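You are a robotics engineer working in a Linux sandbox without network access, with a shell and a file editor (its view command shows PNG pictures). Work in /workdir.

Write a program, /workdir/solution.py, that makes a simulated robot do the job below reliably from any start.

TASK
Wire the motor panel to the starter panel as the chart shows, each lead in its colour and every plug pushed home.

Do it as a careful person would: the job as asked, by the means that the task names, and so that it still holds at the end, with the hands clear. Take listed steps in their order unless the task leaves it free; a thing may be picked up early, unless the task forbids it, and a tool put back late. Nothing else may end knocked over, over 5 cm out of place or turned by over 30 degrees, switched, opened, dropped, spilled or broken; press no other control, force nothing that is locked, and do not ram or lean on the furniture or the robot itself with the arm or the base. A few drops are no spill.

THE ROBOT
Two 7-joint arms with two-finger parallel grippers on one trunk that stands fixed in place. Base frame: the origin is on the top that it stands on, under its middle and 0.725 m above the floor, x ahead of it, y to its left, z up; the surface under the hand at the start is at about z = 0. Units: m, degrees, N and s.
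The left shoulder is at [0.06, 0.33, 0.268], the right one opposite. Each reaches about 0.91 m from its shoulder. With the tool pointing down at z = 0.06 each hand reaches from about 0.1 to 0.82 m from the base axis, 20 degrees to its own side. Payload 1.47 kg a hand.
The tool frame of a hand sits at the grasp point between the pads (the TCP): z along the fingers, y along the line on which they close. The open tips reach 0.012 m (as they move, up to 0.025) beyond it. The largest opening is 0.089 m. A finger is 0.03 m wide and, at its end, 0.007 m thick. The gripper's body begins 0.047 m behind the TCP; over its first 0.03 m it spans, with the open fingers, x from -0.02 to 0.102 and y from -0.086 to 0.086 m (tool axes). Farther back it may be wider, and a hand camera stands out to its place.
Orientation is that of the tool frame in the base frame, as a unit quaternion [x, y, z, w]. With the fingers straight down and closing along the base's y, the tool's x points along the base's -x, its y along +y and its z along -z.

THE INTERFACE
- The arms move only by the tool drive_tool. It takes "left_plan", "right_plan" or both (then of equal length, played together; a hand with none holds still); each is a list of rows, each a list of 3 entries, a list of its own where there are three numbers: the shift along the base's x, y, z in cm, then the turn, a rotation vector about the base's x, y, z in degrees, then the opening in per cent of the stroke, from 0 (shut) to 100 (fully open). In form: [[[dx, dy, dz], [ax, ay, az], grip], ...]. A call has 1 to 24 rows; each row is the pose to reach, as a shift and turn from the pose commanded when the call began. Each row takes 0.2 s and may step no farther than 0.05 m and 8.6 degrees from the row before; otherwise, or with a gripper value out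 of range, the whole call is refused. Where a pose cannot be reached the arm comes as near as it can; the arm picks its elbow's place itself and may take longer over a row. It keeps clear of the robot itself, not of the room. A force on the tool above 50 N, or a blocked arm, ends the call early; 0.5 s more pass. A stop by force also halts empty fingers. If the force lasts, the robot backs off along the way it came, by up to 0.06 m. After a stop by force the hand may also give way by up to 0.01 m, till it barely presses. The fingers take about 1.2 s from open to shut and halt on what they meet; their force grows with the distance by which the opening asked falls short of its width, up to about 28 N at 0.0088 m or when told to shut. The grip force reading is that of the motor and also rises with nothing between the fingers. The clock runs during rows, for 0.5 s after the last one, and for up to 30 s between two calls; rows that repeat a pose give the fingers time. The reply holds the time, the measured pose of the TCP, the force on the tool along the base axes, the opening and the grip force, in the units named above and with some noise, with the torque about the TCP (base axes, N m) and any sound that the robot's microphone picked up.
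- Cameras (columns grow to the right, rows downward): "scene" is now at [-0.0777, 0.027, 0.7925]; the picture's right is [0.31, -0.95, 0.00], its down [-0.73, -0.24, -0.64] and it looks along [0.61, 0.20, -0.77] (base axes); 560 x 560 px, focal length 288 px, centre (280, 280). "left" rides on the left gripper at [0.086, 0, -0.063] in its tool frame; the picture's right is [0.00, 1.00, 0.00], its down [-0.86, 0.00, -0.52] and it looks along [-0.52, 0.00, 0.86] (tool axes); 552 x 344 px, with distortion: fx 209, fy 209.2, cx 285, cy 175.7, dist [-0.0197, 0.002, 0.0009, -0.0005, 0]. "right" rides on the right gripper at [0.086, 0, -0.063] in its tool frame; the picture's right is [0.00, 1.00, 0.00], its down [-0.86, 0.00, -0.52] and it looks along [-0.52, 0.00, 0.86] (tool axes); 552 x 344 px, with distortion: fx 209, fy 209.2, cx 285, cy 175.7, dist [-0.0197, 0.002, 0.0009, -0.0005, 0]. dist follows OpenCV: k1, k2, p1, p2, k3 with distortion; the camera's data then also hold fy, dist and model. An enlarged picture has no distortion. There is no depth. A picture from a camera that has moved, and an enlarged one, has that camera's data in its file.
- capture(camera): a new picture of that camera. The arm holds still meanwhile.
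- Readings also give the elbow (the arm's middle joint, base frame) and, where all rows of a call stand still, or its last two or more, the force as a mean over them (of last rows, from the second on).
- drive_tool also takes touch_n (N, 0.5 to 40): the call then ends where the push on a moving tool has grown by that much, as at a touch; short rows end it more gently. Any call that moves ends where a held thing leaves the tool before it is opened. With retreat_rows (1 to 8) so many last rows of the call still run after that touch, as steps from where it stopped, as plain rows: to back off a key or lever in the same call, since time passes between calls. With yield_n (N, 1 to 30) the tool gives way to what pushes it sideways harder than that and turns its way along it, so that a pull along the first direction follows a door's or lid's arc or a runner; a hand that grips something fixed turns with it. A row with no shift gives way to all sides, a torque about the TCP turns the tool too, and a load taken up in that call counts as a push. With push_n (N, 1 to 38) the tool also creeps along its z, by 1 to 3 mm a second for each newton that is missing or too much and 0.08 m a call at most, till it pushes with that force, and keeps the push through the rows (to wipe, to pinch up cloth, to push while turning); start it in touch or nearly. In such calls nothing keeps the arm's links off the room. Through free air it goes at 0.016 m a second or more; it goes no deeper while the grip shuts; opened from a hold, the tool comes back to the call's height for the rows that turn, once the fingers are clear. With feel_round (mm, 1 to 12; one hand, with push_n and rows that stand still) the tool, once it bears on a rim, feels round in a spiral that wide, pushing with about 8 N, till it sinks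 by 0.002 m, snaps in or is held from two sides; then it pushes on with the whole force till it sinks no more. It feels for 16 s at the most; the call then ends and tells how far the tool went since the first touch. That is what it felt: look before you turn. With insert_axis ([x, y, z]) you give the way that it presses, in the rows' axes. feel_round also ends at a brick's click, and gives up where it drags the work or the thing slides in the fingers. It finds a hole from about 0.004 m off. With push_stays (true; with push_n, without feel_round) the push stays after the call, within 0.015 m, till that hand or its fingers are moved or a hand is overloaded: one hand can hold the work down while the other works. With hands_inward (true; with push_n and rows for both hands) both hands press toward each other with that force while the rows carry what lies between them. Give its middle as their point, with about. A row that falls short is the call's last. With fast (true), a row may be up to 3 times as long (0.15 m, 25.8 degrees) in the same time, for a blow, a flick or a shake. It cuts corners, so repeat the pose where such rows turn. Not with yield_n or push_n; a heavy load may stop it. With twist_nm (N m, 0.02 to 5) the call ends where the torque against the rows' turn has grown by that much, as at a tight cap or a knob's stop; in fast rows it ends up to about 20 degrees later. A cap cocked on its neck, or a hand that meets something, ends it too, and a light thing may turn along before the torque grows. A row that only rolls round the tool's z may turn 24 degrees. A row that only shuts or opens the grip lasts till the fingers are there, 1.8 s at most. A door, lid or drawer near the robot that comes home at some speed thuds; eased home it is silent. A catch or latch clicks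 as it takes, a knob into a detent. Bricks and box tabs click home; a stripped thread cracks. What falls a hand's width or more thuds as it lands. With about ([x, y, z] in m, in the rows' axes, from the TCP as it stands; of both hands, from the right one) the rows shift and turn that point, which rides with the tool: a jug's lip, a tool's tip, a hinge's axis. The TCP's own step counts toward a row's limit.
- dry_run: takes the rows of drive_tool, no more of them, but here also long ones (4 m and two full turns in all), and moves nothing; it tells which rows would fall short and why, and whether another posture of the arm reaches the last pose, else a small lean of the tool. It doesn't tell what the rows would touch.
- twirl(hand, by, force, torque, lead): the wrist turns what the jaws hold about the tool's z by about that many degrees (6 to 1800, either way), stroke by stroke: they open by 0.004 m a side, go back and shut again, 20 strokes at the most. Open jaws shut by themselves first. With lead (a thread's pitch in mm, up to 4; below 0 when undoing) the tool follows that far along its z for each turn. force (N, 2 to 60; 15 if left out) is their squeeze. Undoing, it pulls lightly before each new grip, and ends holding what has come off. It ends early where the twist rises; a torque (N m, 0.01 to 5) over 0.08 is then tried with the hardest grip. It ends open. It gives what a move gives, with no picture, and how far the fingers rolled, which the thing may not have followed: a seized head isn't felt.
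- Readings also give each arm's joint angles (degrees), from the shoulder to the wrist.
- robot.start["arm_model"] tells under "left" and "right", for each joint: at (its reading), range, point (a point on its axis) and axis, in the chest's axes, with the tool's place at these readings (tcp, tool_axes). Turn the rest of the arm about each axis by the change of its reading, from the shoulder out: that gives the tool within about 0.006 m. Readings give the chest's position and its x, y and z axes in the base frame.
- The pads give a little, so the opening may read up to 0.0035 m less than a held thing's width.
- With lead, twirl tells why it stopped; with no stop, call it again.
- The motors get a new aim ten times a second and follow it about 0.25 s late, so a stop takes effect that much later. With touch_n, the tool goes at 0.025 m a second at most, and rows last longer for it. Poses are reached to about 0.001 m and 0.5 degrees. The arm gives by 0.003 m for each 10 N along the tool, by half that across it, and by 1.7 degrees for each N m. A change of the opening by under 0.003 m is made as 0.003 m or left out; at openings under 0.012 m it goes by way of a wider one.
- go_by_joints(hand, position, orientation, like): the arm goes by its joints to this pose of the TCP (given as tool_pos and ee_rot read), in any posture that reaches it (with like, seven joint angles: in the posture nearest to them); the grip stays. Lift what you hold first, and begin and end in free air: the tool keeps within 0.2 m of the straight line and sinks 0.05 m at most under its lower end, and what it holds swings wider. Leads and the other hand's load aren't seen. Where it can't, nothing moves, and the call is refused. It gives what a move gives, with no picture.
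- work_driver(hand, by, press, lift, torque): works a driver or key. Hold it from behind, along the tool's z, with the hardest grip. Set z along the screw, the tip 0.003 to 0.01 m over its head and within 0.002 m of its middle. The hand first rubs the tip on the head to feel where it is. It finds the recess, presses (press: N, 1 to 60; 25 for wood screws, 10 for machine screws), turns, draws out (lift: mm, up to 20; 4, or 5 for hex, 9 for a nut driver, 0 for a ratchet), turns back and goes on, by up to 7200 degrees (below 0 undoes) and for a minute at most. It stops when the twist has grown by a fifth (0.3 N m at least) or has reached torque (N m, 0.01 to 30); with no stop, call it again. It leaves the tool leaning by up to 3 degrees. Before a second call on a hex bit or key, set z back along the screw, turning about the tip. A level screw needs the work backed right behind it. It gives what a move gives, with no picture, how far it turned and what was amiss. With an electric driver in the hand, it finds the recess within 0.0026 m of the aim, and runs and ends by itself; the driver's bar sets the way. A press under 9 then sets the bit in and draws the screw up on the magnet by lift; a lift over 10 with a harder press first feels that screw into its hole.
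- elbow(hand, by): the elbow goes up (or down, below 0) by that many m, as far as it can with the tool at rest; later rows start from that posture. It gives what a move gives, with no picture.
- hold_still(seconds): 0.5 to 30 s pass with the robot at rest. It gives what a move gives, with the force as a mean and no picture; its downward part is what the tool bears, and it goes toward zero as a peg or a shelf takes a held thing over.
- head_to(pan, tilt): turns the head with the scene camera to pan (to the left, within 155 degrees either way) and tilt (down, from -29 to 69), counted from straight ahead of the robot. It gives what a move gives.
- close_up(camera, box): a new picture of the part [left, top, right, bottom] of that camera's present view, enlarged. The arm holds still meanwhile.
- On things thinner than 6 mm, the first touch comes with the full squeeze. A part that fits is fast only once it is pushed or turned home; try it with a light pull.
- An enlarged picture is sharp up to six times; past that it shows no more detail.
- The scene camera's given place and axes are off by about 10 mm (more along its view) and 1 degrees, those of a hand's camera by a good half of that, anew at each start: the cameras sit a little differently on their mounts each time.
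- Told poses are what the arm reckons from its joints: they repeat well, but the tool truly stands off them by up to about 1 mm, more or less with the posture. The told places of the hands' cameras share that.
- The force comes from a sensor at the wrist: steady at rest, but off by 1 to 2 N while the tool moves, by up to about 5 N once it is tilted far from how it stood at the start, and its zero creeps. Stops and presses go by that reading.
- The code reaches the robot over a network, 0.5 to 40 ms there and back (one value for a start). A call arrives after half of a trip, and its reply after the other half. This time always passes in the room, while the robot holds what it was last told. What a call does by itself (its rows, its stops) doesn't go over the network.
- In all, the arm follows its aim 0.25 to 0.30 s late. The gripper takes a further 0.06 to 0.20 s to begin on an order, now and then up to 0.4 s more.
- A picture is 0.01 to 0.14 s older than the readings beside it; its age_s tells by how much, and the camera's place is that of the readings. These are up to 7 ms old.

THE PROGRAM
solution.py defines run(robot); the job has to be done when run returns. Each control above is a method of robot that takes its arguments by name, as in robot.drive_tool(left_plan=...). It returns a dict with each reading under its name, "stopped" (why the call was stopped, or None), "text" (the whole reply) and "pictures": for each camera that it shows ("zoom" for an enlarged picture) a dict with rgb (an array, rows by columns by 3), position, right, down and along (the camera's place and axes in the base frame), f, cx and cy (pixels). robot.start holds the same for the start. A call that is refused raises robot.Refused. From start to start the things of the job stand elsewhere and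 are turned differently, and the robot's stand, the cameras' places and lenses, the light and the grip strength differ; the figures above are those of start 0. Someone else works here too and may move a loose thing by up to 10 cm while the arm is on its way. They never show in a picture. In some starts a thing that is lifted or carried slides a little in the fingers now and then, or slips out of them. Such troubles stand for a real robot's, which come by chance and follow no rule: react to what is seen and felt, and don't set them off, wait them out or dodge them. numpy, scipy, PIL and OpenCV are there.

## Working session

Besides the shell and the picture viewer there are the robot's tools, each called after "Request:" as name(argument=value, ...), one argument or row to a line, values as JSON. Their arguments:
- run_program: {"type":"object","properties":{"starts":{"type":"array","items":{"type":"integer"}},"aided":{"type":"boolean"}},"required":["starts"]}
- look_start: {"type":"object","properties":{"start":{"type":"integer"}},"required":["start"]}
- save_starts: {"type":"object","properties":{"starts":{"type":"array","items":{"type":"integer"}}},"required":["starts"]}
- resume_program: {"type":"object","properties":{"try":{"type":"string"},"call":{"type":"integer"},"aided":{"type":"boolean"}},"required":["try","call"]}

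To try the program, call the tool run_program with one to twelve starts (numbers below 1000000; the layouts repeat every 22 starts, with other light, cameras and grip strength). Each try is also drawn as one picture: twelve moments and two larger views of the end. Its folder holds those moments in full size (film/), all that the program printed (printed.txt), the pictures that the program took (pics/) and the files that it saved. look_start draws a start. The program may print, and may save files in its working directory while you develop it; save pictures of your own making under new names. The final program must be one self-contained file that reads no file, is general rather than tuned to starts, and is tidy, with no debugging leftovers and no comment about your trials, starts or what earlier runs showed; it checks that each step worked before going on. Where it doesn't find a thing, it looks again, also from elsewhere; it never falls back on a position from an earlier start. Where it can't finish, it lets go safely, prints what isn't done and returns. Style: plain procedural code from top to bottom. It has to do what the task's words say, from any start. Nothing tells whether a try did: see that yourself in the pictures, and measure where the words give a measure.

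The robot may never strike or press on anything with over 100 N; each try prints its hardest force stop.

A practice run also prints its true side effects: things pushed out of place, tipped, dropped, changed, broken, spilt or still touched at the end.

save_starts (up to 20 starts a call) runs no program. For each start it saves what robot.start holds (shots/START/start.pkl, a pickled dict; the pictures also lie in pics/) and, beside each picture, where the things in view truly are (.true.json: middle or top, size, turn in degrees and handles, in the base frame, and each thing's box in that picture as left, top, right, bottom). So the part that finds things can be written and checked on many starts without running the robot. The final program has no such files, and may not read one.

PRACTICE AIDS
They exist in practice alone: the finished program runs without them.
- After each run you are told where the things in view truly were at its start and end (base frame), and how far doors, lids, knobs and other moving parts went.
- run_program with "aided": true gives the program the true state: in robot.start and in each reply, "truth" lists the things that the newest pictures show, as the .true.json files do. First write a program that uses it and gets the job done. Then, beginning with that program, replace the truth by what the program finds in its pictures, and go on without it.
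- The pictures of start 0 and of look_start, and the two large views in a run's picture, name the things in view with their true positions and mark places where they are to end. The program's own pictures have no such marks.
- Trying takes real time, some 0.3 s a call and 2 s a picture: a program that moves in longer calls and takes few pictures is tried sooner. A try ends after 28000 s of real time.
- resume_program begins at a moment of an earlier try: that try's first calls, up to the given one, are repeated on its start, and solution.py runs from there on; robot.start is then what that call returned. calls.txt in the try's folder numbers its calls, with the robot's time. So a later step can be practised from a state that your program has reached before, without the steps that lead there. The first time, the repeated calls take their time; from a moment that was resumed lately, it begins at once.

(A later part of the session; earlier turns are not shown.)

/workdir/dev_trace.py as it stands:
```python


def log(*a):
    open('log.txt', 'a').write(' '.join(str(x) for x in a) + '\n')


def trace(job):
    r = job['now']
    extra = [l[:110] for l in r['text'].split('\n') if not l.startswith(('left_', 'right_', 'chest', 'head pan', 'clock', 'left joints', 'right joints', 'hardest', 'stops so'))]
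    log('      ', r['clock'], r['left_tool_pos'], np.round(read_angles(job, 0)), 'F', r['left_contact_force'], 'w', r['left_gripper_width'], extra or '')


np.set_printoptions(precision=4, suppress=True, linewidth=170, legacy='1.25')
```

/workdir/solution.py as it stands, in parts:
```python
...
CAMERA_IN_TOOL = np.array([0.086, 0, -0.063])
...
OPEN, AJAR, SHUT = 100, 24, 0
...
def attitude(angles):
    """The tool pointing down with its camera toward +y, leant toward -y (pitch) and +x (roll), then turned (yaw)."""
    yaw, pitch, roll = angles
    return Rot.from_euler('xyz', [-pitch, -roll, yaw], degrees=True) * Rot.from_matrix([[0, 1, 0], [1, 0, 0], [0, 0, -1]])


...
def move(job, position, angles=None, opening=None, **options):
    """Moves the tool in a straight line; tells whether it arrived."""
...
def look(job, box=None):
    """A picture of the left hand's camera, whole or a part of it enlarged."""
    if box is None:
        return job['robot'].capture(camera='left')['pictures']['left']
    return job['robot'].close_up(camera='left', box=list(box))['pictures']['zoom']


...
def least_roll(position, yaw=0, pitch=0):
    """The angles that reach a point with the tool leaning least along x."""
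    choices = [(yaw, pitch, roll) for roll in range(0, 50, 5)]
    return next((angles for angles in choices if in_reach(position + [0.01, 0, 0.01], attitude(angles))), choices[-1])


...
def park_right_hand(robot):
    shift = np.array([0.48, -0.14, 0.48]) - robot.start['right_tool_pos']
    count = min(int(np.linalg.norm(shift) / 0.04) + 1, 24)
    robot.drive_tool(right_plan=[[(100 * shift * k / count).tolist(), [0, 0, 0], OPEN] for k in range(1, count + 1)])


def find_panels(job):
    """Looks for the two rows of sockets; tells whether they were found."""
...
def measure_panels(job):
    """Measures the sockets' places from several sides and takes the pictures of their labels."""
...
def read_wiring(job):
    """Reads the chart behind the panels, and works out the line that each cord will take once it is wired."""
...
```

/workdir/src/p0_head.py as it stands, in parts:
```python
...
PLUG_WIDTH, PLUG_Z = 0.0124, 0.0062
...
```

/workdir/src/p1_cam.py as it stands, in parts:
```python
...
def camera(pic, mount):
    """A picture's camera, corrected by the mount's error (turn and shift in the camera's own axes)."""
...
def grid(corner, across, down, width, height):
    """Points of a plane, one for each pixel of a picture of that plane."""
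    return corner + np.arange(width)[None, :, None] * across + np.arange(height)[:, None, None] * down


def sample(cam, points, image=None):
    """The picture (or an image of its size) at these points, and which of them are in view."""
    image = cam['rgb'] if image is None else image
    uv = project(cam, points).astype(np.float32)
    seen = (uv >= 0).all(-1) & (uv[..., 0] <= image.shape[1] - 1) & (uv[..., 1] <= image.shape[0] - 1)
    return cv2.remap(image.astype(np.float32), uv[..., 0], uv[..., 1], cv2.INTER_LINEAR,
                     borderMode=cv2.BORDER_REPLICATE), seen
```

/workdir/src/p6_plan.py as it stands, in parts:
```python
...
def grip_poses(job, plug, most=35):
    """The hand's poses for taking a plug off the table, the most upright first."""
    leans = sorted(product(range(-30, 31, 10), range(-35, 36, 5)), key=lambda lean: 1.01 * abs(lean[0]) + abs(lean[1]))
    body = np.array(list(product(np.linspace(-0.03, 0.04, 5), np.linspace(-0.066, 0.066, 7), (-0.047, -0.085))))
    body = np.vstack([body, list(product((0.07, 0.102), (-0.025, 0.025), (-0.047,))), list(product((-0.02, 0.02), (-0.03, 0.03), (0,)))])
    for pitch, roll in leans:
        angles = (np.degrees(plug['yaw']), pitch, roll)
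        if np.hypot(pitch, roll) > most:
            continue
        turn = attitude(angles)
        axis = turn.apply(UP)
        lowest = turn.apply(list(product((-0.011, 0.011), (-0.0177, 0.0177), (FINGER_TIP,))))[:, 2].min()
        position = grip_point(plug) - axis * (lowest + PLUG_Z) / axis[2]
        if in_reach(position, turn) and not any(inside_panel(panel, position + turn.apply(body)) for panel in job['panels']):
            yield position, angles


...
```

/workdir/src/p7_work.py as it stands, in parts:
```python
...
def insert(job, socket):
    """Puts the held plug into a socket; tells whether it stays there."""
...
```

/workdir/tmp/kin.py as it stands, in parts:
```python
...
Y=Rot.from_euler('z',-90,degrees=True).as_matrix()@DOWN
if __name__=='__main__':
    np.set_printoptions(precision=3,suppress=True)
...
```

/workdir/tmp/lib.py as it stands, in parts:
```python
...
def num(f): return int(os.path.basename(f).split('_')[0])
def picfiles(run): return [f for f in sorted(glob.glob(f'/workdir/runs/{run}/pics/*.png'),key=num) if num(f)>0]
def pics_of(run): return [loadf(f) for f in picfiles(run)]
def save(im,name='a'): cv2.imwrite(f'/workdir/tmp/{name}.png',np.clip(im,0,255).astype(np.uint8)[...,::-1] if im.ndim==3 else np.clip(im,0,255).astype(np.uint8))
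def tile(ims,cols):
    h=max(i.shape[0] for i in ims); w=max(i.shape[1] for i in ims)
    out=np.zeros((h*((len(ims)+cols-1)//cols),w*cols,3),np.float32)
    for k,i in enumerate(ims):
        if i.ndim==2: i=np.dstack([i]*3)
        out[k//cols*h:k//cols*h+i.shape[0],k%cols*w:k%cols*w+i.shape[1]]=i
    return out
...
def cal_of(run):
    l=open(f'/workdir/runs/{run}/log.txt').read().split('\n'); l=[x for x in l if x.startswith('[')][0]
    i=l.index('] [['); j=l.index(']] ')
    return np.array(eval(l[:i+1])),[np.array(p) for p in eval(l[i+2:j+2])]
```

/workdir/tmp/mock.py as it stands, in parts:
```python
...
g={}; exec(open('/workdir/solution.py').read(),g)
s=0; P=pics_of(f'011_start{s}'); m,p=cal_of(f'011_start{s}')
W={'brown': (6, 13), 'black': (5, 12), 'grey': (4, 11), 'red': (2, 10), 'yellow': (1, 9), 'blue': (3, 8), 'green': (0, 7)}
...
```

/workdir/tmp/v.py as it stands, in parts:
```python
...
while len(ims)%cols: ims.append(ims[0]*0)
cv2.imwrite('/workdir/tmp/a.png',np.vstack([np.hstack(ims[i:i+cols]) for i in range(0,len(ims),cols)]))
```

```bash
cd /workdir; grep -n "close_up" runs/014_start0/calls.txt | awk '{print $1,$2,$3}' | tr '\n' ';' | cut -c1-200; head -5 runs/014_start0/calls.txt | cut -c1-200; cat > tmp/pn.py <<'E'
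import sys,re
# picture numbers taken between two times
run,a,b=sys.argv[1],float(sys.argv[2]),float(sys.argv[3])
for l in open(f'/workdir/runs/{run}/calls.txt'):
    if 'close_up' in l or 'capture' in l:
        nums=re.findall(r'[\d.]+',l)
        print(l[:70].strip()) if a<=float(nums[1])<=b else None
E
python tmp/pn.py 014_start0 590 780
```

```text
7:7 9.3 s;18:18 19.8 s;20:20 26.0 s;22:22 29.1 s;24:24 34.8 s;27:27 43.7 s;36:36 54.9 s;38:38 61.7 s;41:41 68.5 s;53:53 82.6 s;55:55 88.8 s;58:58 99.2 s;70:70 114.5 s;72:72 120.5 s;75:75 129.8 s;87:87
1 1.8 s drive_tool
2 7.0 s go_by_joints
3 7.7 s drive_tool
4 7.7 s capture
5 9.3 s drive_tool
319 593.8 s close_up
323 604.0 s close_up
325 608.6 s close_up
327 614.2 s close_up
329 619.0 s close_up
331 624.5 s close_up
346 651.3 s close_up
355 664.7 s close_up
357 669.5 s close_up
359 674.8 s close_up
361 678.9 s close_up
363 683.2 s close_up
378 711.8 s close_up
387 726.5 s close_up
389 731.1 s close_up
391 736.4 s close_up
393 740.3 s close_up
395 744.9 s close_up
398 751.3 s close_up
407 764.3 s close_up
409 769.8 s close_up
411 775.3 s close_up
413 778.4 s close_up
```

```bash
cd /workdir; cat > tmp/vt.py <<'E'
import sys,re,glob,os,cv2,numpy as np
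# usage: vt.py run cols scale t1 t2 ...  (pictures nearest to these times, or a-b ranges)
def listing(run):
    d=f'/workdir/runs/{run}'
    ts=[float(l.split()[1]) for l in open(d+'/calls.txt') if 'close_up' in l or 'capture' in l]
    fs=sorted([f for f in glob.glob(d+'/pics/*.png') if not os.path.basename(f).startswith('000')],key=lambda f:int(os.path.basename(f).split('_')[0]))
    if len(ts)!=len(fs): print('count',len(ts),len(fs))
    return list(zip(ts[len(ts)-len(fs):],fs))
if __name__=='__main__':
    cols=int(sys.argv[2]); sc=float(sys.argv[3]); ims=[]
    for run in sys.argv[1].split(','):
        L=listing(run)
        for a in sys.argv[4:]:
            if '-' in a[1:]: lo,hi=map(float,a.split('-')); sel=[x for x in L if lo<=x[0]<=hi]
            elif a.startswith('#'): sel=[L[int(a[1:])]]
            elif a.startswith('e'): sel=[L[-int(a[1:])]]
            else: sel=[min(L,key=lambda x:abs(x[0]-float(a)))]
            for t,f in sel:
                im=cv2.imread(f); c=np.zeros((348,552,3),np.uint8)
                if im.shape[0]>348: k=min(348/im.shape[0],552/im.shape[1]); im=cv2.resize(im,None,fx=k,fy=k,interpolation=cv2.INTER_AREA)
                im=im[:348,:552]; c[:im.shape[0],:im.shape[1]]=im
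                c=cv2.resize(c,None,fx=sc,fy=sc,interpolation=cv2.INTER_CUBIC if sc>1 else cv2.INTER_AREA)
                cv2.putText(c,'%s %.0fs'%(run[9:],t),(3,14),0,0.5,(255,0,255),1); ims.append(c)
    while len(ims)%cols: ims.append(ims[0]*0)
    cv2.imwrite('/workdir/tmp/a.png',np.vstack([np.hstack(ims[i:i+cols]) for i in range(0,len(ims),cols)]))
E
python tmp/vt.py 014_start0 4 0.72 480 664 678 736 740 920 927 968 975 1275 1327 1334
```

```text
(no output)
```

View /workdir/tmp/a.png

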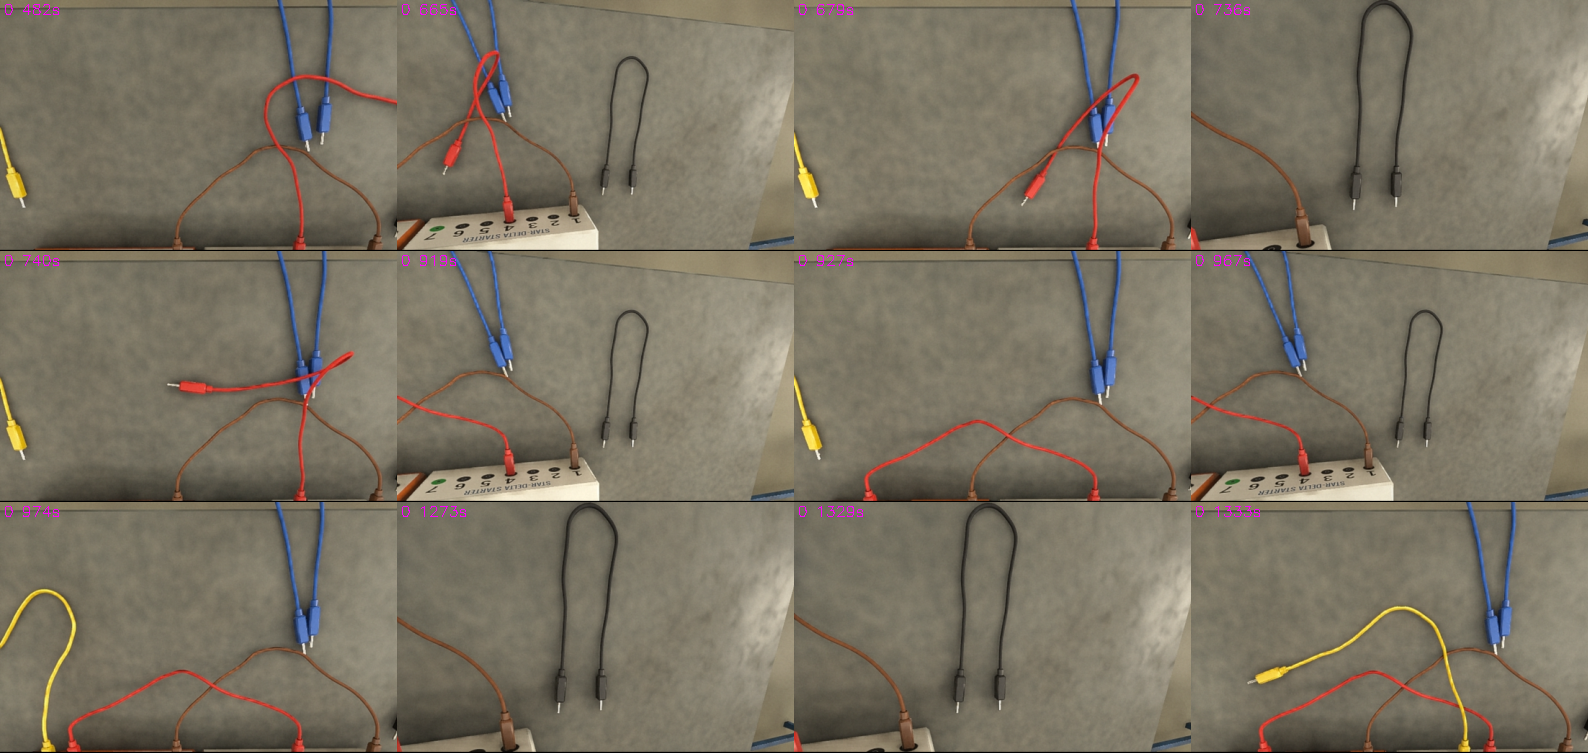

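```bash
cd /workdir; cat tmp/lib.py; cat build.sh; cp -r src src_v1; cat > dev_run_survey.py <<'E'


def run(robot):
    import pickle
    job = {'robot': robot, 'now': robot.start, 'opening': OPEN, 'mount': np.zeros(6), 'seated': set(), 'misses': [], 'unplugged': [], 'popped': False}
    park_right_hand(robot)
    if not (find_panels(job) and measure_panels(job) and read_wiring(job)):
        print('fail'); return
    pickle.dump({k: job[k] for k in ('mount', 'panels', 'sockets', 'wiring')}, open('cal.pkl', 'wb'))
    for x in (0.7, 0.28):
        place = np.array([x, 0.27, 0.45])
        angles = least_roll(place - attitude((0, -10, 10)).apply(CAMERA_IN_TOOL), 0, -20)
        move(job, place - attitude(angles).apply(CAMERA_IN_TOOL), angles, OPEN)
        look(job, (115, 10, 455, 224))
E
cat src/p*.py dev_trace.py dev_run_survey.py > solution.py
```

```text
import glob, json, os, cv2, numpy as np
np.set_printoptions(precision=4,suppress=True,linewidth=170)
exec(''.join(open(f).read() for f in sorted(glob.glob('/workdir/src/p*.py'))))
def loadf(f):
    c=json.load(open(f[:-4]+'.json')); c['rgb']=cv2.imread(f)[:,:,::-1].copy(); return c
def num(f): return int(os.path.basename(f).split('_')[0])
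def picfiles(run): return [f for f in sorted(glob.glob(f'/workdir/runs/{run}/pics/*.png'),key=num) if num(f)>0]
def pics_of(run): return [loadf(f) for f in picfiles(run)]
def save(im,name='a'): cv2.imwrite(f'/workdir/tmp/{name}.png',np.clip(im,0,255).astype(np.uint8)[...,::-1] if im.ndim==3 else np.clip(im,0,255).astype(np.uint8))
def tile(ims,cols):
    h=max(i.shape[0] for i in ims); w=max(i.shape[1] for i in ims)
    out=np.zeros((h*((len(ims)+cols-1)//cols),w*cols,3),np.float32)
    for k,i in enumerate(ims):
        if i.ndim==2: i=np.dstack([i]*3)
        out[k//cols*h:k//cols*h+i.shape[0],k%cols*w:k%cols*w+i.shape[1]]=i
    return out
PAINT={'red':(255,0,0),'brown':(150,80,20),'yellow':(255,255,0),'green':(0,200,0),'blue':(0,80,255),'grey':(255,255,255),'black':(255,0,255)}
def paint(v):
    im=np.zeros(v['rgb'].shape,np.float32)+40*v['seen'][...,None]
    for c,m in v['maps'].items(): im+=m[...,None]*np.array(PAINT[c])
    return im
def px(v,p): return (int(round((p[0]-v['corner'][0])/v['step'])),int(round((v['corner'][1]-p[1])/v['step'])))
def drawplug(im,v,p):
    a,_=plug_axes(p['yaw']); cv2.arrowedLine(im,px(v,p['at']-0.029*a),px(v,p['at']+0.029*a),(0,255,255),1,tipLength=.15)
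    cv2.putText(im,'%s %.2f'%(p['colour'][:3],p['score']),px(v,p['at']+0.04*a-[0.015,0,0]),0,0.33,(0,255,255),1)
def truth(s):
    th={}
    for c in ['scene','left','right']:
        for t in json.load(open(f'/workdir/shots/{s%22}/pics/000_{c}.true.json'))['things']:
            if 'plug' in t['name']: th[(t['name'],tuple(t['centre']))]=t
    return list(th.values())
def cal_of(run):
    l=open(f'/workdir/runs/{run}/log.txt').read().split('\n'); l=[x for x in l if x.startswith('[')][0]
    i=l.index('] [['); j=l.index(']] ')
    return np.array(eval(l[:i+1])),[np.array(p) for p in eval(l[i+2:j+2])]
#!/bin/bash
cd /workdir; cat src/p*.py dev_trace.py > solution.py; python -m pyflakes solution.py 2>/dev/null; python -c "import ast;ast.parse(open('/workdir/solution.py').read())"; wc -l solution.py
```

Request:
run_program(
  starts=[11,12,13,14,15,16,17,18,19,20,21],
)

```text
start 11: the program ran to its end; ended at 30 s after 24 calls; force stops 0; side effects: none; picture: runs/015_start11/film.png
truly, at the start (base frame, m): brown test lead middle [0.497, 0.322, 0.004]; brown plug middle [0.524, 0.199, 0.006], turned 179.0 degrees; brown plug middle [0.459, 0.205, 0.006], turned 178.0 degrees; black test lead middle [0.769, 0.273, 0.003]; black plug middle [0.825, 0.164, 0.006], turned -166.0 degrees; black plug middle [0.77, 0.15, 0.006], turned -166.0 degrees; grey test lead middle [0.255, 0.309, 0.003]; grey plug middle [0.337, 0.217, 0.006], turned -151.0 degrees; grey plug middle [0.288, 0.19, 0.006], turned -151.0 degrees; red test lead middle [0.69, 0.274, 0.004]; red plug middle [0.726, 0.15, 0.006], turned -173.0 degrees; red plug middle [0.667, 0.159, 0.006], turned -173.0 degrees; yellow test lead middle [0.122, 0.18, 0.003]; yellow plug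 middle [0.177, 0.07, 0.006], turned -167.0 degrees; yellow plug middle [0.122, 0.057, 0.006], turned -167.0 degrees; blue test lead middle [0.619, 0.271, 0.004]
truly, at the end (base frame, m): brown test lead middle [0.497, 0.322, 0.004]; brown plug middle [0.524, 0.199, 0.006], turned 179.0 degrees; brown plug middle [0.459, 0.205, 0.006], turned 178.0 degrees; black test lead middle [0.769, 0.273, 0.003]; black plug middle [0.825, 0.164, 0.006], turned -166.0 degrees; black plug middle [0.77, 0.15, 0.006], turned -166.0 degrees; grey test lead middle [0.255, 0.309, 0.003]; grey plug middle [0.337, 0.217, 0.006], turned -151.0 degrees; grey plug middle [0.288, 0.19, 0.006], turned -151.0 degrees; red test lead middle [0.69, 0.274, 0.004]; red plug middle [0.726, 0.15, 0.006], turned -173.0 degrees; red plug middle [0.667, 0.159, 0.006], turned -173.0 degrees; yellow test lead middle [0.122, 0.18, 0.003]; yellow plug middle [0.177, 0.07, 0.006], turned -167.0 degrees; yellow plug middle [0.122, 0.057, 0.006], turned -167.0 degrees; blue test lead middle [0.619, 0.271, 0.004]

start 12: the program ran to its end; ended at 31 s after 24 calls; force stops 0; side effects: none; picture: runs/015_start12/film.png
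truly, at the start (base frame, m): brown test lead middle [0.533, 0.325, 0.003]; brown plug middle [0.531, 0.202, 0.006], turned 166.0 degrees; brown plug middle [0.476, 0.216, 0.006], turned 166.0 degrees; black test lead middle [0.863, 0.21, 0.003]; black plug middle [0.878, 0.088, 0.006], turned 174.0 degrees; black plug middle [0.823, 0.094, 0.006], turned 174.0 degrees; grey test lead middle [0.274, 0.258, 0.003]; grey plug middle [0.33, 0.148, 0.006], turned -166.0 degrees; grey plug middle [0.275, 0.135, 0.006], turned -166.0 degrees; red test lead middle [0.696, 0.299, 0.003]; red plug middle [0.737, 0.183, 0.006], turned -174.0 degrees; red plug middle [0.681, 0.177, 0.006], turned -174.0 degrees; yellow test lead middle [0.247, 0.357, 0.003]; yellow plug middle [0.23, 0.237, 0.007], turned 157.0 degrees; yellow plug middle [0.175, 0.255, 0.006], turned 159.0 degrees; blue test lead middle [0.567, 0.248, 0.003]
truly, at the end (base frame, m): brown test lead middle [0.533, 0.325, 0.003]; brown plug middle [0.531, 0.202, 0.006], turned 166.0 degrees; brown plug middle [0.476, 0.216, 0.006], turned 166.0 degrees; black test lead middle [0.863, 0.21, 0.003]; black plug middle [0.878, 0.088, 0.006], turned 174.0 degrees; black plug middle [0.823, 0.094, 0.006], turned 174.0 degrees; grey test lead middle [0.274, 0.258, 0.003]; grey plug middle [0.33, 0.148, 0.006], turned -166.0 degrees; grey plug middle [0.275, 0.135, 0.006], turned -166.0 degrees; red test lead middle [0.696, 0.299, 0.003]; red plug middle [0.737, 0.183, 0.006], turned -174.0 degrees; red plug middle [0.681, 0.177, 0.006], turned -174.0 degrees; yellow test lead middle [0.247, 0.357, 0.003]; yellow plug middle [0.23, 0.237, 0.007], turned 157.0 degrees; yellow plug middle [0.175, 0.255, 0.006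], turned 159.0 degrees; blue test lead middle [0.567, 0.248, 0.003]

start 13: the program ran to its end; ended at 32 s after 24 calls; force stops 0; side effects: none; picture: runs/015_start13/film.png
truly, at the start (base frame, m): brown test lead middle [0.516, 0.268, 0.003]; brown plug middle [0.537, 0.147, 0.006], turned 177.0 degrees; brown plug middle [0.481, 0.15, 0.006], turned 177.0 degrees; black test lead middle [0.745, 0.276, 0.005]; black plug middle [0.829, 0.188, 0.006], turned -147.0 degrees; black plug middle [0.783, 0.158, 0.006], turned -151.0 degrees; grey test lead middle [0.289, 0.259, 0.003]; grey plug middle [0.322, 0.14, 0.006], turned -178.0 degrees; grey plug middle [0.266, 0.138, 0.006], turned -178.0 degrees; red test lead middle [0.712, 0.26, 0.003]; red plug middle [0.734, 0.129, 0.006], turned 178.0 degrees; red plug middle [0.673, 0.154, 0.006], turned -177.0 degrees; yellow test lead middle [0.207, 0.129, 0.003]; yellow plug middle [0.2, 0.006, 0.006], turned 164.0 degrees; yellow plug middle [0.146, 0.022, 0.006], turned 164.0 degrees; blue test lead middle [0.594, 0.268, 0.003]
truly, at the end (base frame, m): brown test lead middle [0.516, 0.268, 0.003]; brown plug middle [0.537, 0.147, 0.006], turned 177.0 degrees; brown plug middle [0.481, 0.15, 0.006], turned 177.0 degrees; black test lead middle [0.745, 0.276, 0.005]; black plug middle [0.829, 0.188, 0.006], turned -147.0 degrees; black plug middle [0.783, 0.158, 0.006], turned -151.0 degrees; grey test lead middle [0.289, 0.259, 0.003]; grey plug middle [0.322, 0.14, 0.006], turned -178.0 degrees; grey plug middle [0.266, 0.138, 0.006], turned -178.0 degrees; red test lead middle [0.712, 0.26, 0.003]; red plug middle [0.734, 0.129, 0.006], turned 178.0 degrees; red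 plug middle [0.673, 0.154, 0.006], turned -177.0 degrees; yellow test lead middle [0.207, 0.129, 0.003]; yellow plug middle [0.2, 0.006, 0.006], turned 164.0 degrees; yellow plug middle [0.146, 0.022, 0.006], turned 164.0 degrees; blue test lead middle [0.594, 0.268, 0.003]

start 14: the program ran to its end; ended at 32 s after 24 calls; force stops 0; side effects: none; picture: runs/015_start14/film.png
truly, at the start (base frame, m): brown test lead middle [0.489, 0.268, 0.003]; brown plug middle [0.523, 0.15, 0.006], turned -177.0 degrees; brown plug middle [0.467, 0.147, 0.006], turned -177.0 degrees; black test lead middle [0.779, 0.289, 0.003]; black plug middle [0.812, 0.171, 0.006], turned -177.0 degrees; black plug middle [0.756, 0.168, 0.006], turned -177.0 degrees; grey test lead middle [0.305, 0.251, 0.003]; grey plug middle [0.323, 0.128, 0.006], turned 175.0 degrees; grey plug middle [0.267, 0.135, 0.006], turned 175.0 degrees; red test lead middle [0.676, 0.284, 0.003]; red plug middle [0.714, 0.166, 0.006], turned -176.0 degrees; red plug middle [0.658, 0.162, 0.006], turned -176.0 degrees; yellow test lead middle [0.189, 0.301, 0.003]; yellow plug middle [0.213, 0.181, 0.006], turned 178.0 degrees; yellow plug middle [0.157, 0.183, 0.006], turned 178.0 degrees; blue test lead middle [0.59, 0.301, 0.003]
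truly, at the end (base frame, m): brown test lead middle [0.489, 0.268, 0.003]; brown plug middle [0.523, 0.15, 0.006], turned -177.0 degrees; brown plug middle [0.467, 0.147, 0.006], turned -177.0 degrees; black test lead middle [0.779, 0.289, 0.003]; black plug middle [0.812, 0.171, 0.006], turned -177.0 degrees; black plug middle [0.756, 0.168, 0.006], turned -177.0 degrees; grey test lead middle [0.305, 0.251, 0.003]; grey plug middle [0.323, 0.128, 0.006], turned 175.0 degrees; grey plug middle [0.267, 0.135, 0.006], turned 175.0 degrees; red test lead middle [0.676, 0.284, 0.003]; red plug middle [0.714, 0.166, 0.006], turned -176.0 degrees; red plug middle [0.658, 0.162, 0.006], turned -176.0 degrees; yellow test lead middle [0.189, 0.301, 0.003]; yellow plug middle [0.213, 0.181, 0.006], turned 178.0 degrees; yellow plug middle [0.157, 0.183, 0.006], turned 178.0 degrees; blue test lead middle [0.59, 0.301, 0.003]

start 15: the program ran to its end; ended at 28 s after 24 calls; force stops 0; side effects: none; picture: runs/015_start15/film.png
truly, at the start (base frame, m): brown test lead middle [0.496, 0.273, 0.003]; brown plug middle [0.534, 0.156, 0.006], turned -175.0 degrees; brown plug middle [0.478, 0.151, 0.006], turned -175.0 degrees; black test lead middle [0.773, 0.286, 0.003]; black plug middle [0.828, 0.177, 0.006], turned -166.0 degrees; black plug middle [0.774, 0.163, 0.006], turned -166.0 degrees; grey test lead middle [0.345, 0.247, 0.003]; grey plug middle [0.324, 0.126, 0.006], turned 157.0 degrees; grey plug middle [0.273, 0.148, 0.006], turned 157.0 degrees; red test lead middle [0.653, 0.308, 0.004]; red plug middle [0.718, 0.2, 0.006], turned -159.0 degrees; red plug middle [0.668, 0.19, 0.006], turned -160.0 degrees; yellow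 test lead middle [0.117, 0.189, 0.003]; yellow plug middle [0.206, 0.105, 0.006], turned -147.0 degrees; yellow plug middle [0.159, 0.074, 0.006], turned -147.0 degrees; blue test lead middle [0.592, 0.279, 0.004]
truly, at the end (base frame, m): brown test lead middle [0.496, 0.273, 0.003]; brown plug middle [0.534, 0.156, 0.006], turned -175.0 degrees; brown plug middle [0.478, 0.151, 0.006], turned -175.0 degrees; black test lead middle [0.773, 0.286, 0.003]; black plug middle [0.828, 0.177, 0.006], turned -166.0 degrees; black plug middle [0.774, 0.163, 0.006], turned -166.0 degrees; grey test lead middle [0.345, 0.247, 0.003]; grey plug middle [0.324, 0.126, 0.006], turned 157.0 degrees; grey plug middle [0.273, 0.148, 0.006], turned 157.0 degrees; red test lead middle [0.653, 0.308, 0.004]; red plug middle [0.718, 0.2, 0.006], turned -159.0 degrees; red plug middle [0.668, 0.19, 0.006], turned -160.0 degrees; yellow test lead middle [0.117, 0.189, 0.003]; yellow plug middle [0.206, 0.105, 0.006], turned -147.0 degrees; yellow plug middle [0.159, 0.074, 0.006], turned -147.0 degrees; blue test lead middle [0.592, 0.279, 0.004]

start 16: the program ran to its end; ended at 32 s after 24 calls; force stops 0; side effects: none; picture: runs/015_start16/film.png
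truly, at the start (base frame, m): brown test lead middle [0.495, 0.312, 0.003]; brown plug middle [0.519, 0.191, 0.006], turned 178.0 degrees; brown plug middle [0.463, 0.193, 0.006], turned 178.0 degrees; black test lead middle [0.859, 0.235, 0.003]; black plug middle [0.839, 0.114, 0.006], turned 158.0 degrees; black plug middle [0.787, 0.135, 0.006], turned 158.0 degrees; grey test lead middle [0.354, 0.326, 0.004]; grey plug middle [0.305, 0.227, 0.006], turned 136.0 degrees; grey plug middle [0.27, 0.227, 0.006], turned 148.0 degrees; red test lead middle [0.703, 0.277, 0.003]; red plug middle [0.717, 0.155, 0.006], turned 173.0 degrees; red plug middle [0.661, 0.162, 0.006], turned 173.0 degrees; yellow test lead middle [0.172, 0.159, 0.003]; yellow plug middle [0.175, 0.036, 0.006], turned 168.0 degrees; yellow plug middle [0.12, 0.047, 0.006], turned 168.0 degrees; blue test lead middle [0.595, 0.301, 0.003]
truly, at the end (base frame, m): brown test lead middle [0.495, 0.312, 0.003]; brown plug middle [0.519, 0.191, 0.006], turned 178.0 degrees; brown plug middle [0.463, 0.193, 0.006], turned 178.0 degrees; black test lead middle [0.859, 0.235, 0.003]; black plug middle [0.839, 0.114, 0.006], turned 158.0 degrees; black plug middle [0.787, 0.135, 0.006], turned 158.0 degrees; grey test lead middle [0.354, 0.326, 0.004]; grey plug middle [0.305, 0.227, 0.006], turned 136.0 degrees; grey plug middle [0.27, 0.227, 0.006], turned 148.0 degrees; red test lead middle [0.703, 0.277, 0.003]; red plug middle [0.717, 0.155, 0.006], turned 173.0 degrees; red plug middle [0.661, 0.162, 0.006], turned 173.0 degrees; yellow test lead middle [0.172, 0.159, 0.003]; yellow plug middle [0.175, 0.036, 0.006], turned 168.0 degrees; yellow plug middle [0.12, 0.047, 0.006], turned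 168.0 degrees; blue test lead middle [0.595, 0.301, 0.003]

start 17: the program crashed; ended at 20 s after 18 calls; force stops 0; side effects: none; picture: runs/015_start17/film.png
truly, at the start (base frame, m): brown test lead middle [0.485, 0.328, 0.003]; brown plug middle [0.527, 0.207, 0.006], turned -166.0 degrees; brown plug middle [0.479, 0.213, 0.006], turned -167.0 degrees; black test lead middle [0.841, 0.221, 0.003]; black plug middle [0.871, 0.102, 0.006], turned -179.0 degrees; black plug middle [0.815, 0.101, 0.006], turned -179.0 degrees; grey test lead middle [0.319, 0.287, 0.003]; grey plug middle [0.34, 0.165, 0.006], turned 176.0 degrees; grey plug middle [0.284, 0.169, 0.006], turned 176.0 degrees; red test lead middle [0.743, 0.251, 0.003]; red plug middle [0.778, 0.134, 0.006], turned -177.0 degrees; red plug middle [0.722, 0.13, 0.006], turned -177.0 degrees; yellow test lead middle [0.125, 0.133, 0.003]; yellow plug middle [0.183, 0.025, 0.006], turned -165.0 degrees; yellow plug middle [0.129, 0.01, 0.006], turned -165.0 degrees; blue test lead middle [0.623, 0.28, 0.003]
truly, at the end (base frame, m): brown test lead middle [0.485, 0.328, 0.003]; brown plug middle [0.527, 0.207, 0.006], turned -166.0 degrees; brown plug middle [0.479, 0.213, 0.006], turned -167.0 degrees; black test lead middle [0.841, 0.221, 0.003]; black plug middle [0.871, 0.102, 0.006], turned -179.0 degrees; black plug middle [0.815, 0.101, 0.006], turned -179.0 degrees; grey test lead middle [0.319, 0.287, 0.003]; grey plug middle [0.34, 0.165, 0.006], turned 176.0 degrees; grey plug middle [0.284, 0.169, 0.006], turned 176.0 degrees; red test lead middle [0.743, 0.251, 0.003]; red plug middle [0.778, 0.134, 0.006], turned -177.0 degrees; red plug middle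 [0.722, 0.13, 0.006], turned -177.0 degrees; yellow test lead middle [0.125, 0.133, 0.003]; yellow plug middle [0.183, 0.025, 0.006], turned -165.0 degrees; yellow plug middle [0.129, 0.01, 0.006], turned -165.0 degrees; blue test lead middle [0.623, 0.28, 0.003]
solution.py:145: RuntimeWarning: invalid value encountered in divide
  rim = radii[0] + np.clip((outer - lines - 0.2 * (outer - inner)) / (0.6 * (outer - inner)), 0, 1).sum(1)
Traceback (most recent call last):
  File "solution.py", line 975, in run
    if not (find_panels(job) and measure_panels(job) and read_wiring(job)):
                                 ~~~~~~~~~~~~~~^^^^^
  File "solution.py", line 541, in measure_panels
    job['mount'], job['panels'], count, error = calibrate(pics, job['panels'], job['mount'])
                                                ~~~~~~~~~^^^^^^^^^^^^^^^^^^^^^^^^^^^^^^^^^^^
  File "solution.py", line 165, in calibrate
    pixel = socket_pixel(cam, guess, along, out)
  File "solution.py", line 149, in socket_pixel
    inside = cv2.circle(np.zeros(seen.shape, np.uint8), tuple(int(v) for v in middle), 48, 1, -1) > 0
                                                        ~~~~~^^^^^^^^^^^^^^^^^^^^^^^^
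  File "solution.py", line 149, in <genexpr>
    inside = cv2.circle(np.zeros(seen.shape, np.uint8), tuple(int(v) for v in middle), 48, 1, -1) > 0
                                                              ~~~^^^
ValueError: cannot convert float NaN to integer

start 18: the program ran to its end; ended at 31 s after 24 calls; force stops 0; side effects: none; picture: runs/015_start18/film.png
truly, at the start (base frame, m): brown test lead middle [0.513, 0.28, 0.003]; brown plug middle [0.539, 0.16, 0.006], turned 179.0 degrees; brown plug middle [0.483, 0.161, 0.006], turned 179.0 degrees; black test lead middle [0.77, 0.213, 0.003]; black plug middle [0.832, 0.108, 0.006], turned -162.0 degrees; black plug middle [0.779, 0.09, 0.006], turned -162.0 degrees; grey test lead middle [0.332, 0.369, 0.001]; grey plug middle [0.397, 0.26, 0.006], turned -160.0 degrees; grey plug middle [0.342, 0.25, 0.007], turned -160.0 degrees; red test lead middle [0.691, 0.251, 0.003]; red plug middle [0.727, 0.134, 0.006], turned -175.0 degrees; red plug middle [0.671, 0.129, 0.006], turned -175.0 degrees; yellow test lead middle [0.15, 0.143, 0.003]; yellow plug middle [0.21, 0.035, 0.006], turned -164.0 degrees; yellow plug middle [0.156, 0.02, 0.006], turned -164.0 degrees; blue test lead middle [0.614, 0.266, 0.003]
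truly, at the end (base frame, m): brown test lead middle [0.513, 0.28, 0.003]; brown plug middle [0.539, 0.16, 0.006], turned 179.0 degrees; brown plug middle [0.483, 0.161, 0.006], turned 179.0 degrees; black test lead middle [0.77, 0.213, 0.003]; black plug middle [0.832, 0.108, 0.006], turned -162.0 degrees; black plug middle [0.779, 0.09, 0.006], turned -162.0 degrees; grey test lead middle [0.332, 0.369, 0.001]; grey plug middle [0.397, 0.26, 0.006], turned -160.0 degrees; grey plug middle [0.342, 0.25, 0.007], turned -160.0 degrees; red test lead middle [0.691, 0.251, 0.003]; red plug middle [0.727, 0.134, 0.006], turned -175.0 degrees; red plug middle [0.671, 0.129, 0.006], turned -175.0 degrees; yellow test lead middle [0.15, 0.143, 0.003]; yellow plug middle [0.21, 0.035, 0.006], turned -164.0 degrees; yellow plug middle [0.156, 0.02, 0.006], turned -164.0 degrees; blue test lead middle [0.614, 0.266, 0.003]

start 19: the program ran to its end; ended at 29 s after 24 calls; force stops 0; side effects: none; picture: runs/015_start19/film.png
truly, at the start (base frame, m): brown test lead middle [0.5, 0.259, 0.003]; brown plug middle [0.537, 0.14, 0.006], turned -174.0 degrees; brown plug middle [0.481, 0.138, 0.006], turned -180.0 degrees; black test lead middle [0.741, 0.18, 0.003]; black plug middle [0.787, 0.066, 0.006], turned -145.0 degrees; grey test lead middle [0.325, 0.293, 0.003]; grey plug middle [0.326, 0.169, 0.006], turned 167.0 degrees; grey plug middle [0.271, 0.182, 0.006], turned 167.0 degrees; red test lead middle [0.694, 0.291, 0.005]; red plug middle [0.747, 0.177, 0.007], turned -168.0 degrees; red plug middle [0.695, 0.173, 0.008], turned -162.0 degrees; yellow test lead middle [0.223, 0.385, 0.0]; yellow plug middle [0.233, 0.263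, 0.006], turned 172.0 degrees; yellow plug middle [0.178, 0.271, 0.006], turned 172.0 degrees; blue test lead middle [0.637, 0.279, 0.004]; blue plug middle [0.643, 0.155, 0.006], turned 173.0 degrees
truly, at the end (base frame, m): brown test lead middle [0.5, 0.259, 0.003]; brown plug middle [0.537, 0.14, 0.006], turned -174.0 degrees; brown plug middle [0.481, 0.138, 0.006], turned -180.0 degrees; black test lead middle [0.741, 0.18, 0.003]; black plug middle [0.832, 0.098, 0.006], turned -145.0 degrees; black plug middle [0.787, 0.066, 0.006], turned -145.0 degrees; grey test lead middle [0.325, 0.293, 0.003]; grey plug middle [0.326, 0.169, 0.006], turned 167.0 degrees; grey plug middle [0.271, 0.182, 0.006], turned 167.0 degrees; red test lead middle [0.694, 0.291, 0.005]; red plug middle [0.747, 0.177, 0.007], turned -168.0 degrees; red plug middle [0.695, 0.173, 0.008], turned -162.0 degrees; yellow test lead middle [0.223, 0.385, 0.0]; yellow plug middle [0.233, 0.263, 0.006], turned 172.0 degrees; yellow plug middle [0.178, 0.271, 0.006], turned 172.0 degrees; blue test lead middle [0.637, 0.279, 0.004]

start 20: the program ran to its end; ended at 29 s after 24 calls; force stops 0; side effects: none; picture: runs/015_start20/film.png
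truly, at the start (base frame, m): brown test lead middle [0.48, 0.303, 0.004]; brown plug middle [0.516, 0.192, 0.006], turned -177.0 degrees; brown plug middle [0.471, 0.176, 0.006], turned -174.0 degrees; black test lead middle [0.734, 0.348, 0.003]; black plug middle [0.753, 0.227, 0.006], turned 176.0 degrees; black plug middle [0.698, 0.231, 0.006], turned 176.0 degrees; grey test lead middle [0.282, 0.25, 0.003]; grey plug middle [0.325, 0.134, 0.006], turned -173.0 degrees; grey plug middle [0.27, 0.127, 0.006], turned -173.0 degrees; red test lead middle [0.708, 0.242, 0.003]; red plug middle [0.727, 0.121, 0.006], turned 176.0 degrees; red plug middle [0.671, 0.125, 0.006], turned 176.0 degrees; yellow test lead middle [0.18, 0.132, 0.003]; yellow plug middle [0.182, 0.009, 0.006], turned 168.0 degrees; yellow plug middle [0.128, 0.02, 0.006], turned 168.0 degrees; blue test lead middle [0.555, 0.257, 0.003]
truly, at the end (base frame, m): brown test lead middle [0.48, 0.303, 0.004]; brown plug middle [0.516, 0.192, 0.006], turned -177.0 degrees; brown plug middle [0.471, 0.176, 0.006], turned -174.0 degrees; black test lead middle [0.734, 0.348, 0.003]; black plug middle [0.753, 0.227, 0.006], turned 176.0 degrees; black plug middle [0.698, 0.231, 0.006], turned 176.0 degrees; grey test lead middle [0.282, 0.25, 0.003]; grey plug middle [0.325, 0.134, 0.006], turned -173.0 degrees; grey plug middle [0.27, 0.127, 0.006], turned -173.0 degrees; red test lead middle [0.708, 0.242, 0.003]; red plug middle [0.727, 0.121, 0.006], turned 176.0 degrees; red plug middle [0.671, 0.125, 0.006], turned 176.0 degrees; yellow test lead middle [0.18, 0.132, 0.003]; yellow plug middle [0.182, 0.009, 0.006], turned 168.0 degrees; yellow plug middle [0.128, 0.02, 0.006], turned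 168.0 degrees; blue test lead middle [0.555, 0.257, 0.003]

start 21: the program ran to its end; ended at 31 s after 24 calls; force stops 0; side effects: none; picture: runs/015_start21/film.png
truly, at the start (base frame, m): brown test lead middle [0.502, 0.247, 0.003]; brown plug middle [0.531, 0.128, 0.006], turned -180.0 degrees; brown plug middle [0.475, 0.127, 0.006], turned -180.0 degrees; black test lead middle [0.799, 0.294, 0.003]; black plug middle [0.826, 0.174, 0.006], turned 179.0 degrees; black plug middle [0.77, 0.175, 0.006], turned 179.0 degrees; grey test lead middle [0.288, 0.286, 0.003]; grey plug middle [0.325, 0.169, 0.006], turned -176.0 degrees; grey plug middle [0.269, 0.165, 0.006], turned -176.0 degrees; red test lead middle [0.689, 0.251, 0.003]; red plug middle [0.721, 0.132, 0.006], turned -178.0 degrees; red plug middle [0.665, 0.131, 0.006], turned -178.0 degrees; yellow test lead middle [0.21, 0.319, 0.003]; yellow plug middle [0.227, 0.197, 0.006], turned 174.0 degrees; yellow plug middle [0.171, 0.202, 0.006], turned 174.0 degrees; blue test lead middle [0.607, 0.28, 0.003]
truly, at the end (base frame, m): brown test lead middle [0.502, 0.247, 0.003]; brown plug middle [0.531, 0.128, 0.006], turned -180.0 degrees; brown plug middle [0.475, 0.127, 0.006], turned -180.0 degrees; black test lead middle [0.799, 0.294, 0.003]; black plug middle [0.826, 0.174, 0.006], turned 179.0 degrees; black plug middle [0.77, 0.175, 0.006], turned 179.0 degrees; grey test lead middle [0.288, 0.286, 0.003]; grey plug middle [0.325, 0.169, 0.006], turned -176.0 degrees; grey plug middle [0.269, 0.165, 0.006], turned -176.0 degrees; red test lead middle [0.689, 0.251, 0.003]; red plug middle [0.721, 0.132, 0.006], turned -178.0 degrees; red plug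 middle [0.665, 0.131, 0.006], turned -178.0 degrees; yellow test lead middle [0.21, 0.319, 0.003]; yellow plug middle [0.227, 0.197, 0.006], turned 174.0 degrees; yellow plug middle [0.171, 0.202, 0.006], turned 174.0 degrees; blue test lead middle [0.607, 0.28, 0.003]
```

```bash
cd /workdir; sed -n '/^def socket_pixel/,/^def calibrate/p' src/p2_sock.py; ls runs/011_start0/pics | grep png | tr '\n' ' '; cat > tmp/mosaic.py <<'E'
import sys; sys.path.insert(0,'/workdir/tmp')
from lib import *
def mosaic(pics,mount,step=0.002,x0=0.08,x1=0.94,y0=0.0,y1=0.42):
    pts=grid(np.array([x0,y1,PLUG_Z]),np.array([step,0,0]),np.array([0,-step,0]),int((x1-x0)/step),int((y1-y0)/step))
    out=np.zeros(pts.shape,np.float32); best=np.full(pts.shape[:2],9.)
    for p in pics:
        cam=camera(p,mount); rgb,seen=sample(cam,pts); d=np.linalg.norm(pts-cam['at'],axis=2)
        m=seen&(d<best); out[m]=rgb[m]; best[m]=d[m]
    return out
if __name__=='__main__':
    ims=[]
    for s in map(int,sys.argv[1:]):
        run=('011' if s<11 else '015')+f'_start{s}'
        try: mount,panels=cal_of(run)
        except Exception as e:
            if s>=11: continue
            mount=np.zeros(6)
        P=pics_of(run); P=[p for p in P if p['position'][2]>0.35 and p['along'][2]<-0.8]
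        im=mosaic(P,mount); cv2.putText(im,str(s),(4,200),0,0.7,(255,0,255),2); ims.append(im)
    save(tile(ims,4))
E
python tmp/mosaic.py $(seq 0 21)
```

```text
def socket_pixel(cam, guess, along, out):
    """The pixel of a socket's middle, from a circle fitted to its rim; None unless the whole rim shows."""
    step, half = 0.00025, 80
    patch, seen = sample(cam, grid(guess - half * step * (along + UP), step * along, step * UP, 2 * half + 1, 2 * half + 1))
    red = cv2.GaussianBlur(patch[..., 0], (0, 0), 1.5)
    disc = cv2.circle(np.zeros((81, 81), np.float32), (40, 40), 38, 1.0, -1)
    match = cv2.matchTemplate(-red, disc, cv2.TM_CCOEFF_NORMED)
    middle = np.array(cv2.minMaxLoc(match)[3], float) + 40
    turn = np.linspace(0, 2 * np.pi, 48, endpoint=False)
    spokes, radii = np.c_[np.cos(turn), np.sin(turn)], np.arange(26, 53.0)
    for _ in range(2):
        at = (middle + spokes[:, None] * radii[None, :, None]).astype(np.float32)
        lines = cv2.remap(red, at[..., 0], at[..., 1], cv2.INTER_LINEAR, borderMode=cv2.BORDER_REPLICATE)
        inner, outer = np.median(lines[:, :3]), np.median(lines[:, -5:])
        if outer < 1.4 * inner:
            return None
        rim = radii[0] + np.clip((outer - lines - 0.2 * (outer - inner)) / (0.6 * (outer - inner)), 0, 1).sum(1)
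        model = np.c_[spokes, np.ones(48), np.cos(2 * turn), np.sin(2 * turn)]
        fit = np.linalg.lstsq(model, rim, rcond=None)[0]
        middle = middle + fit[:2]
    inside = cv2.circle(np.zeros(seen.shape, np.uint8), tuple(int(v) for v in middle), 48, 1, -1) > 0
    if np.std(rim - model @ fit) > 1.5 or abs(fit[2] - 39) > 6 or not seen[inside].all():
        return None
    return project(cam, guess + (middle[0] - half) * step * along + (middle[1] - half) * step * UP)


def calibrate(pics, panels, mount):
000_left.png 000_right.png 000_scene.png 004_left.png 006_left.png 007_zoom.png 009_left.png 012_left.png 014_left.png 016_left.png 019_left.png 020_zoom.png 023_left.png 024_zoom.png 026_left.png 027_zoom.png 028_zoom.png 031_zoom.png 
```

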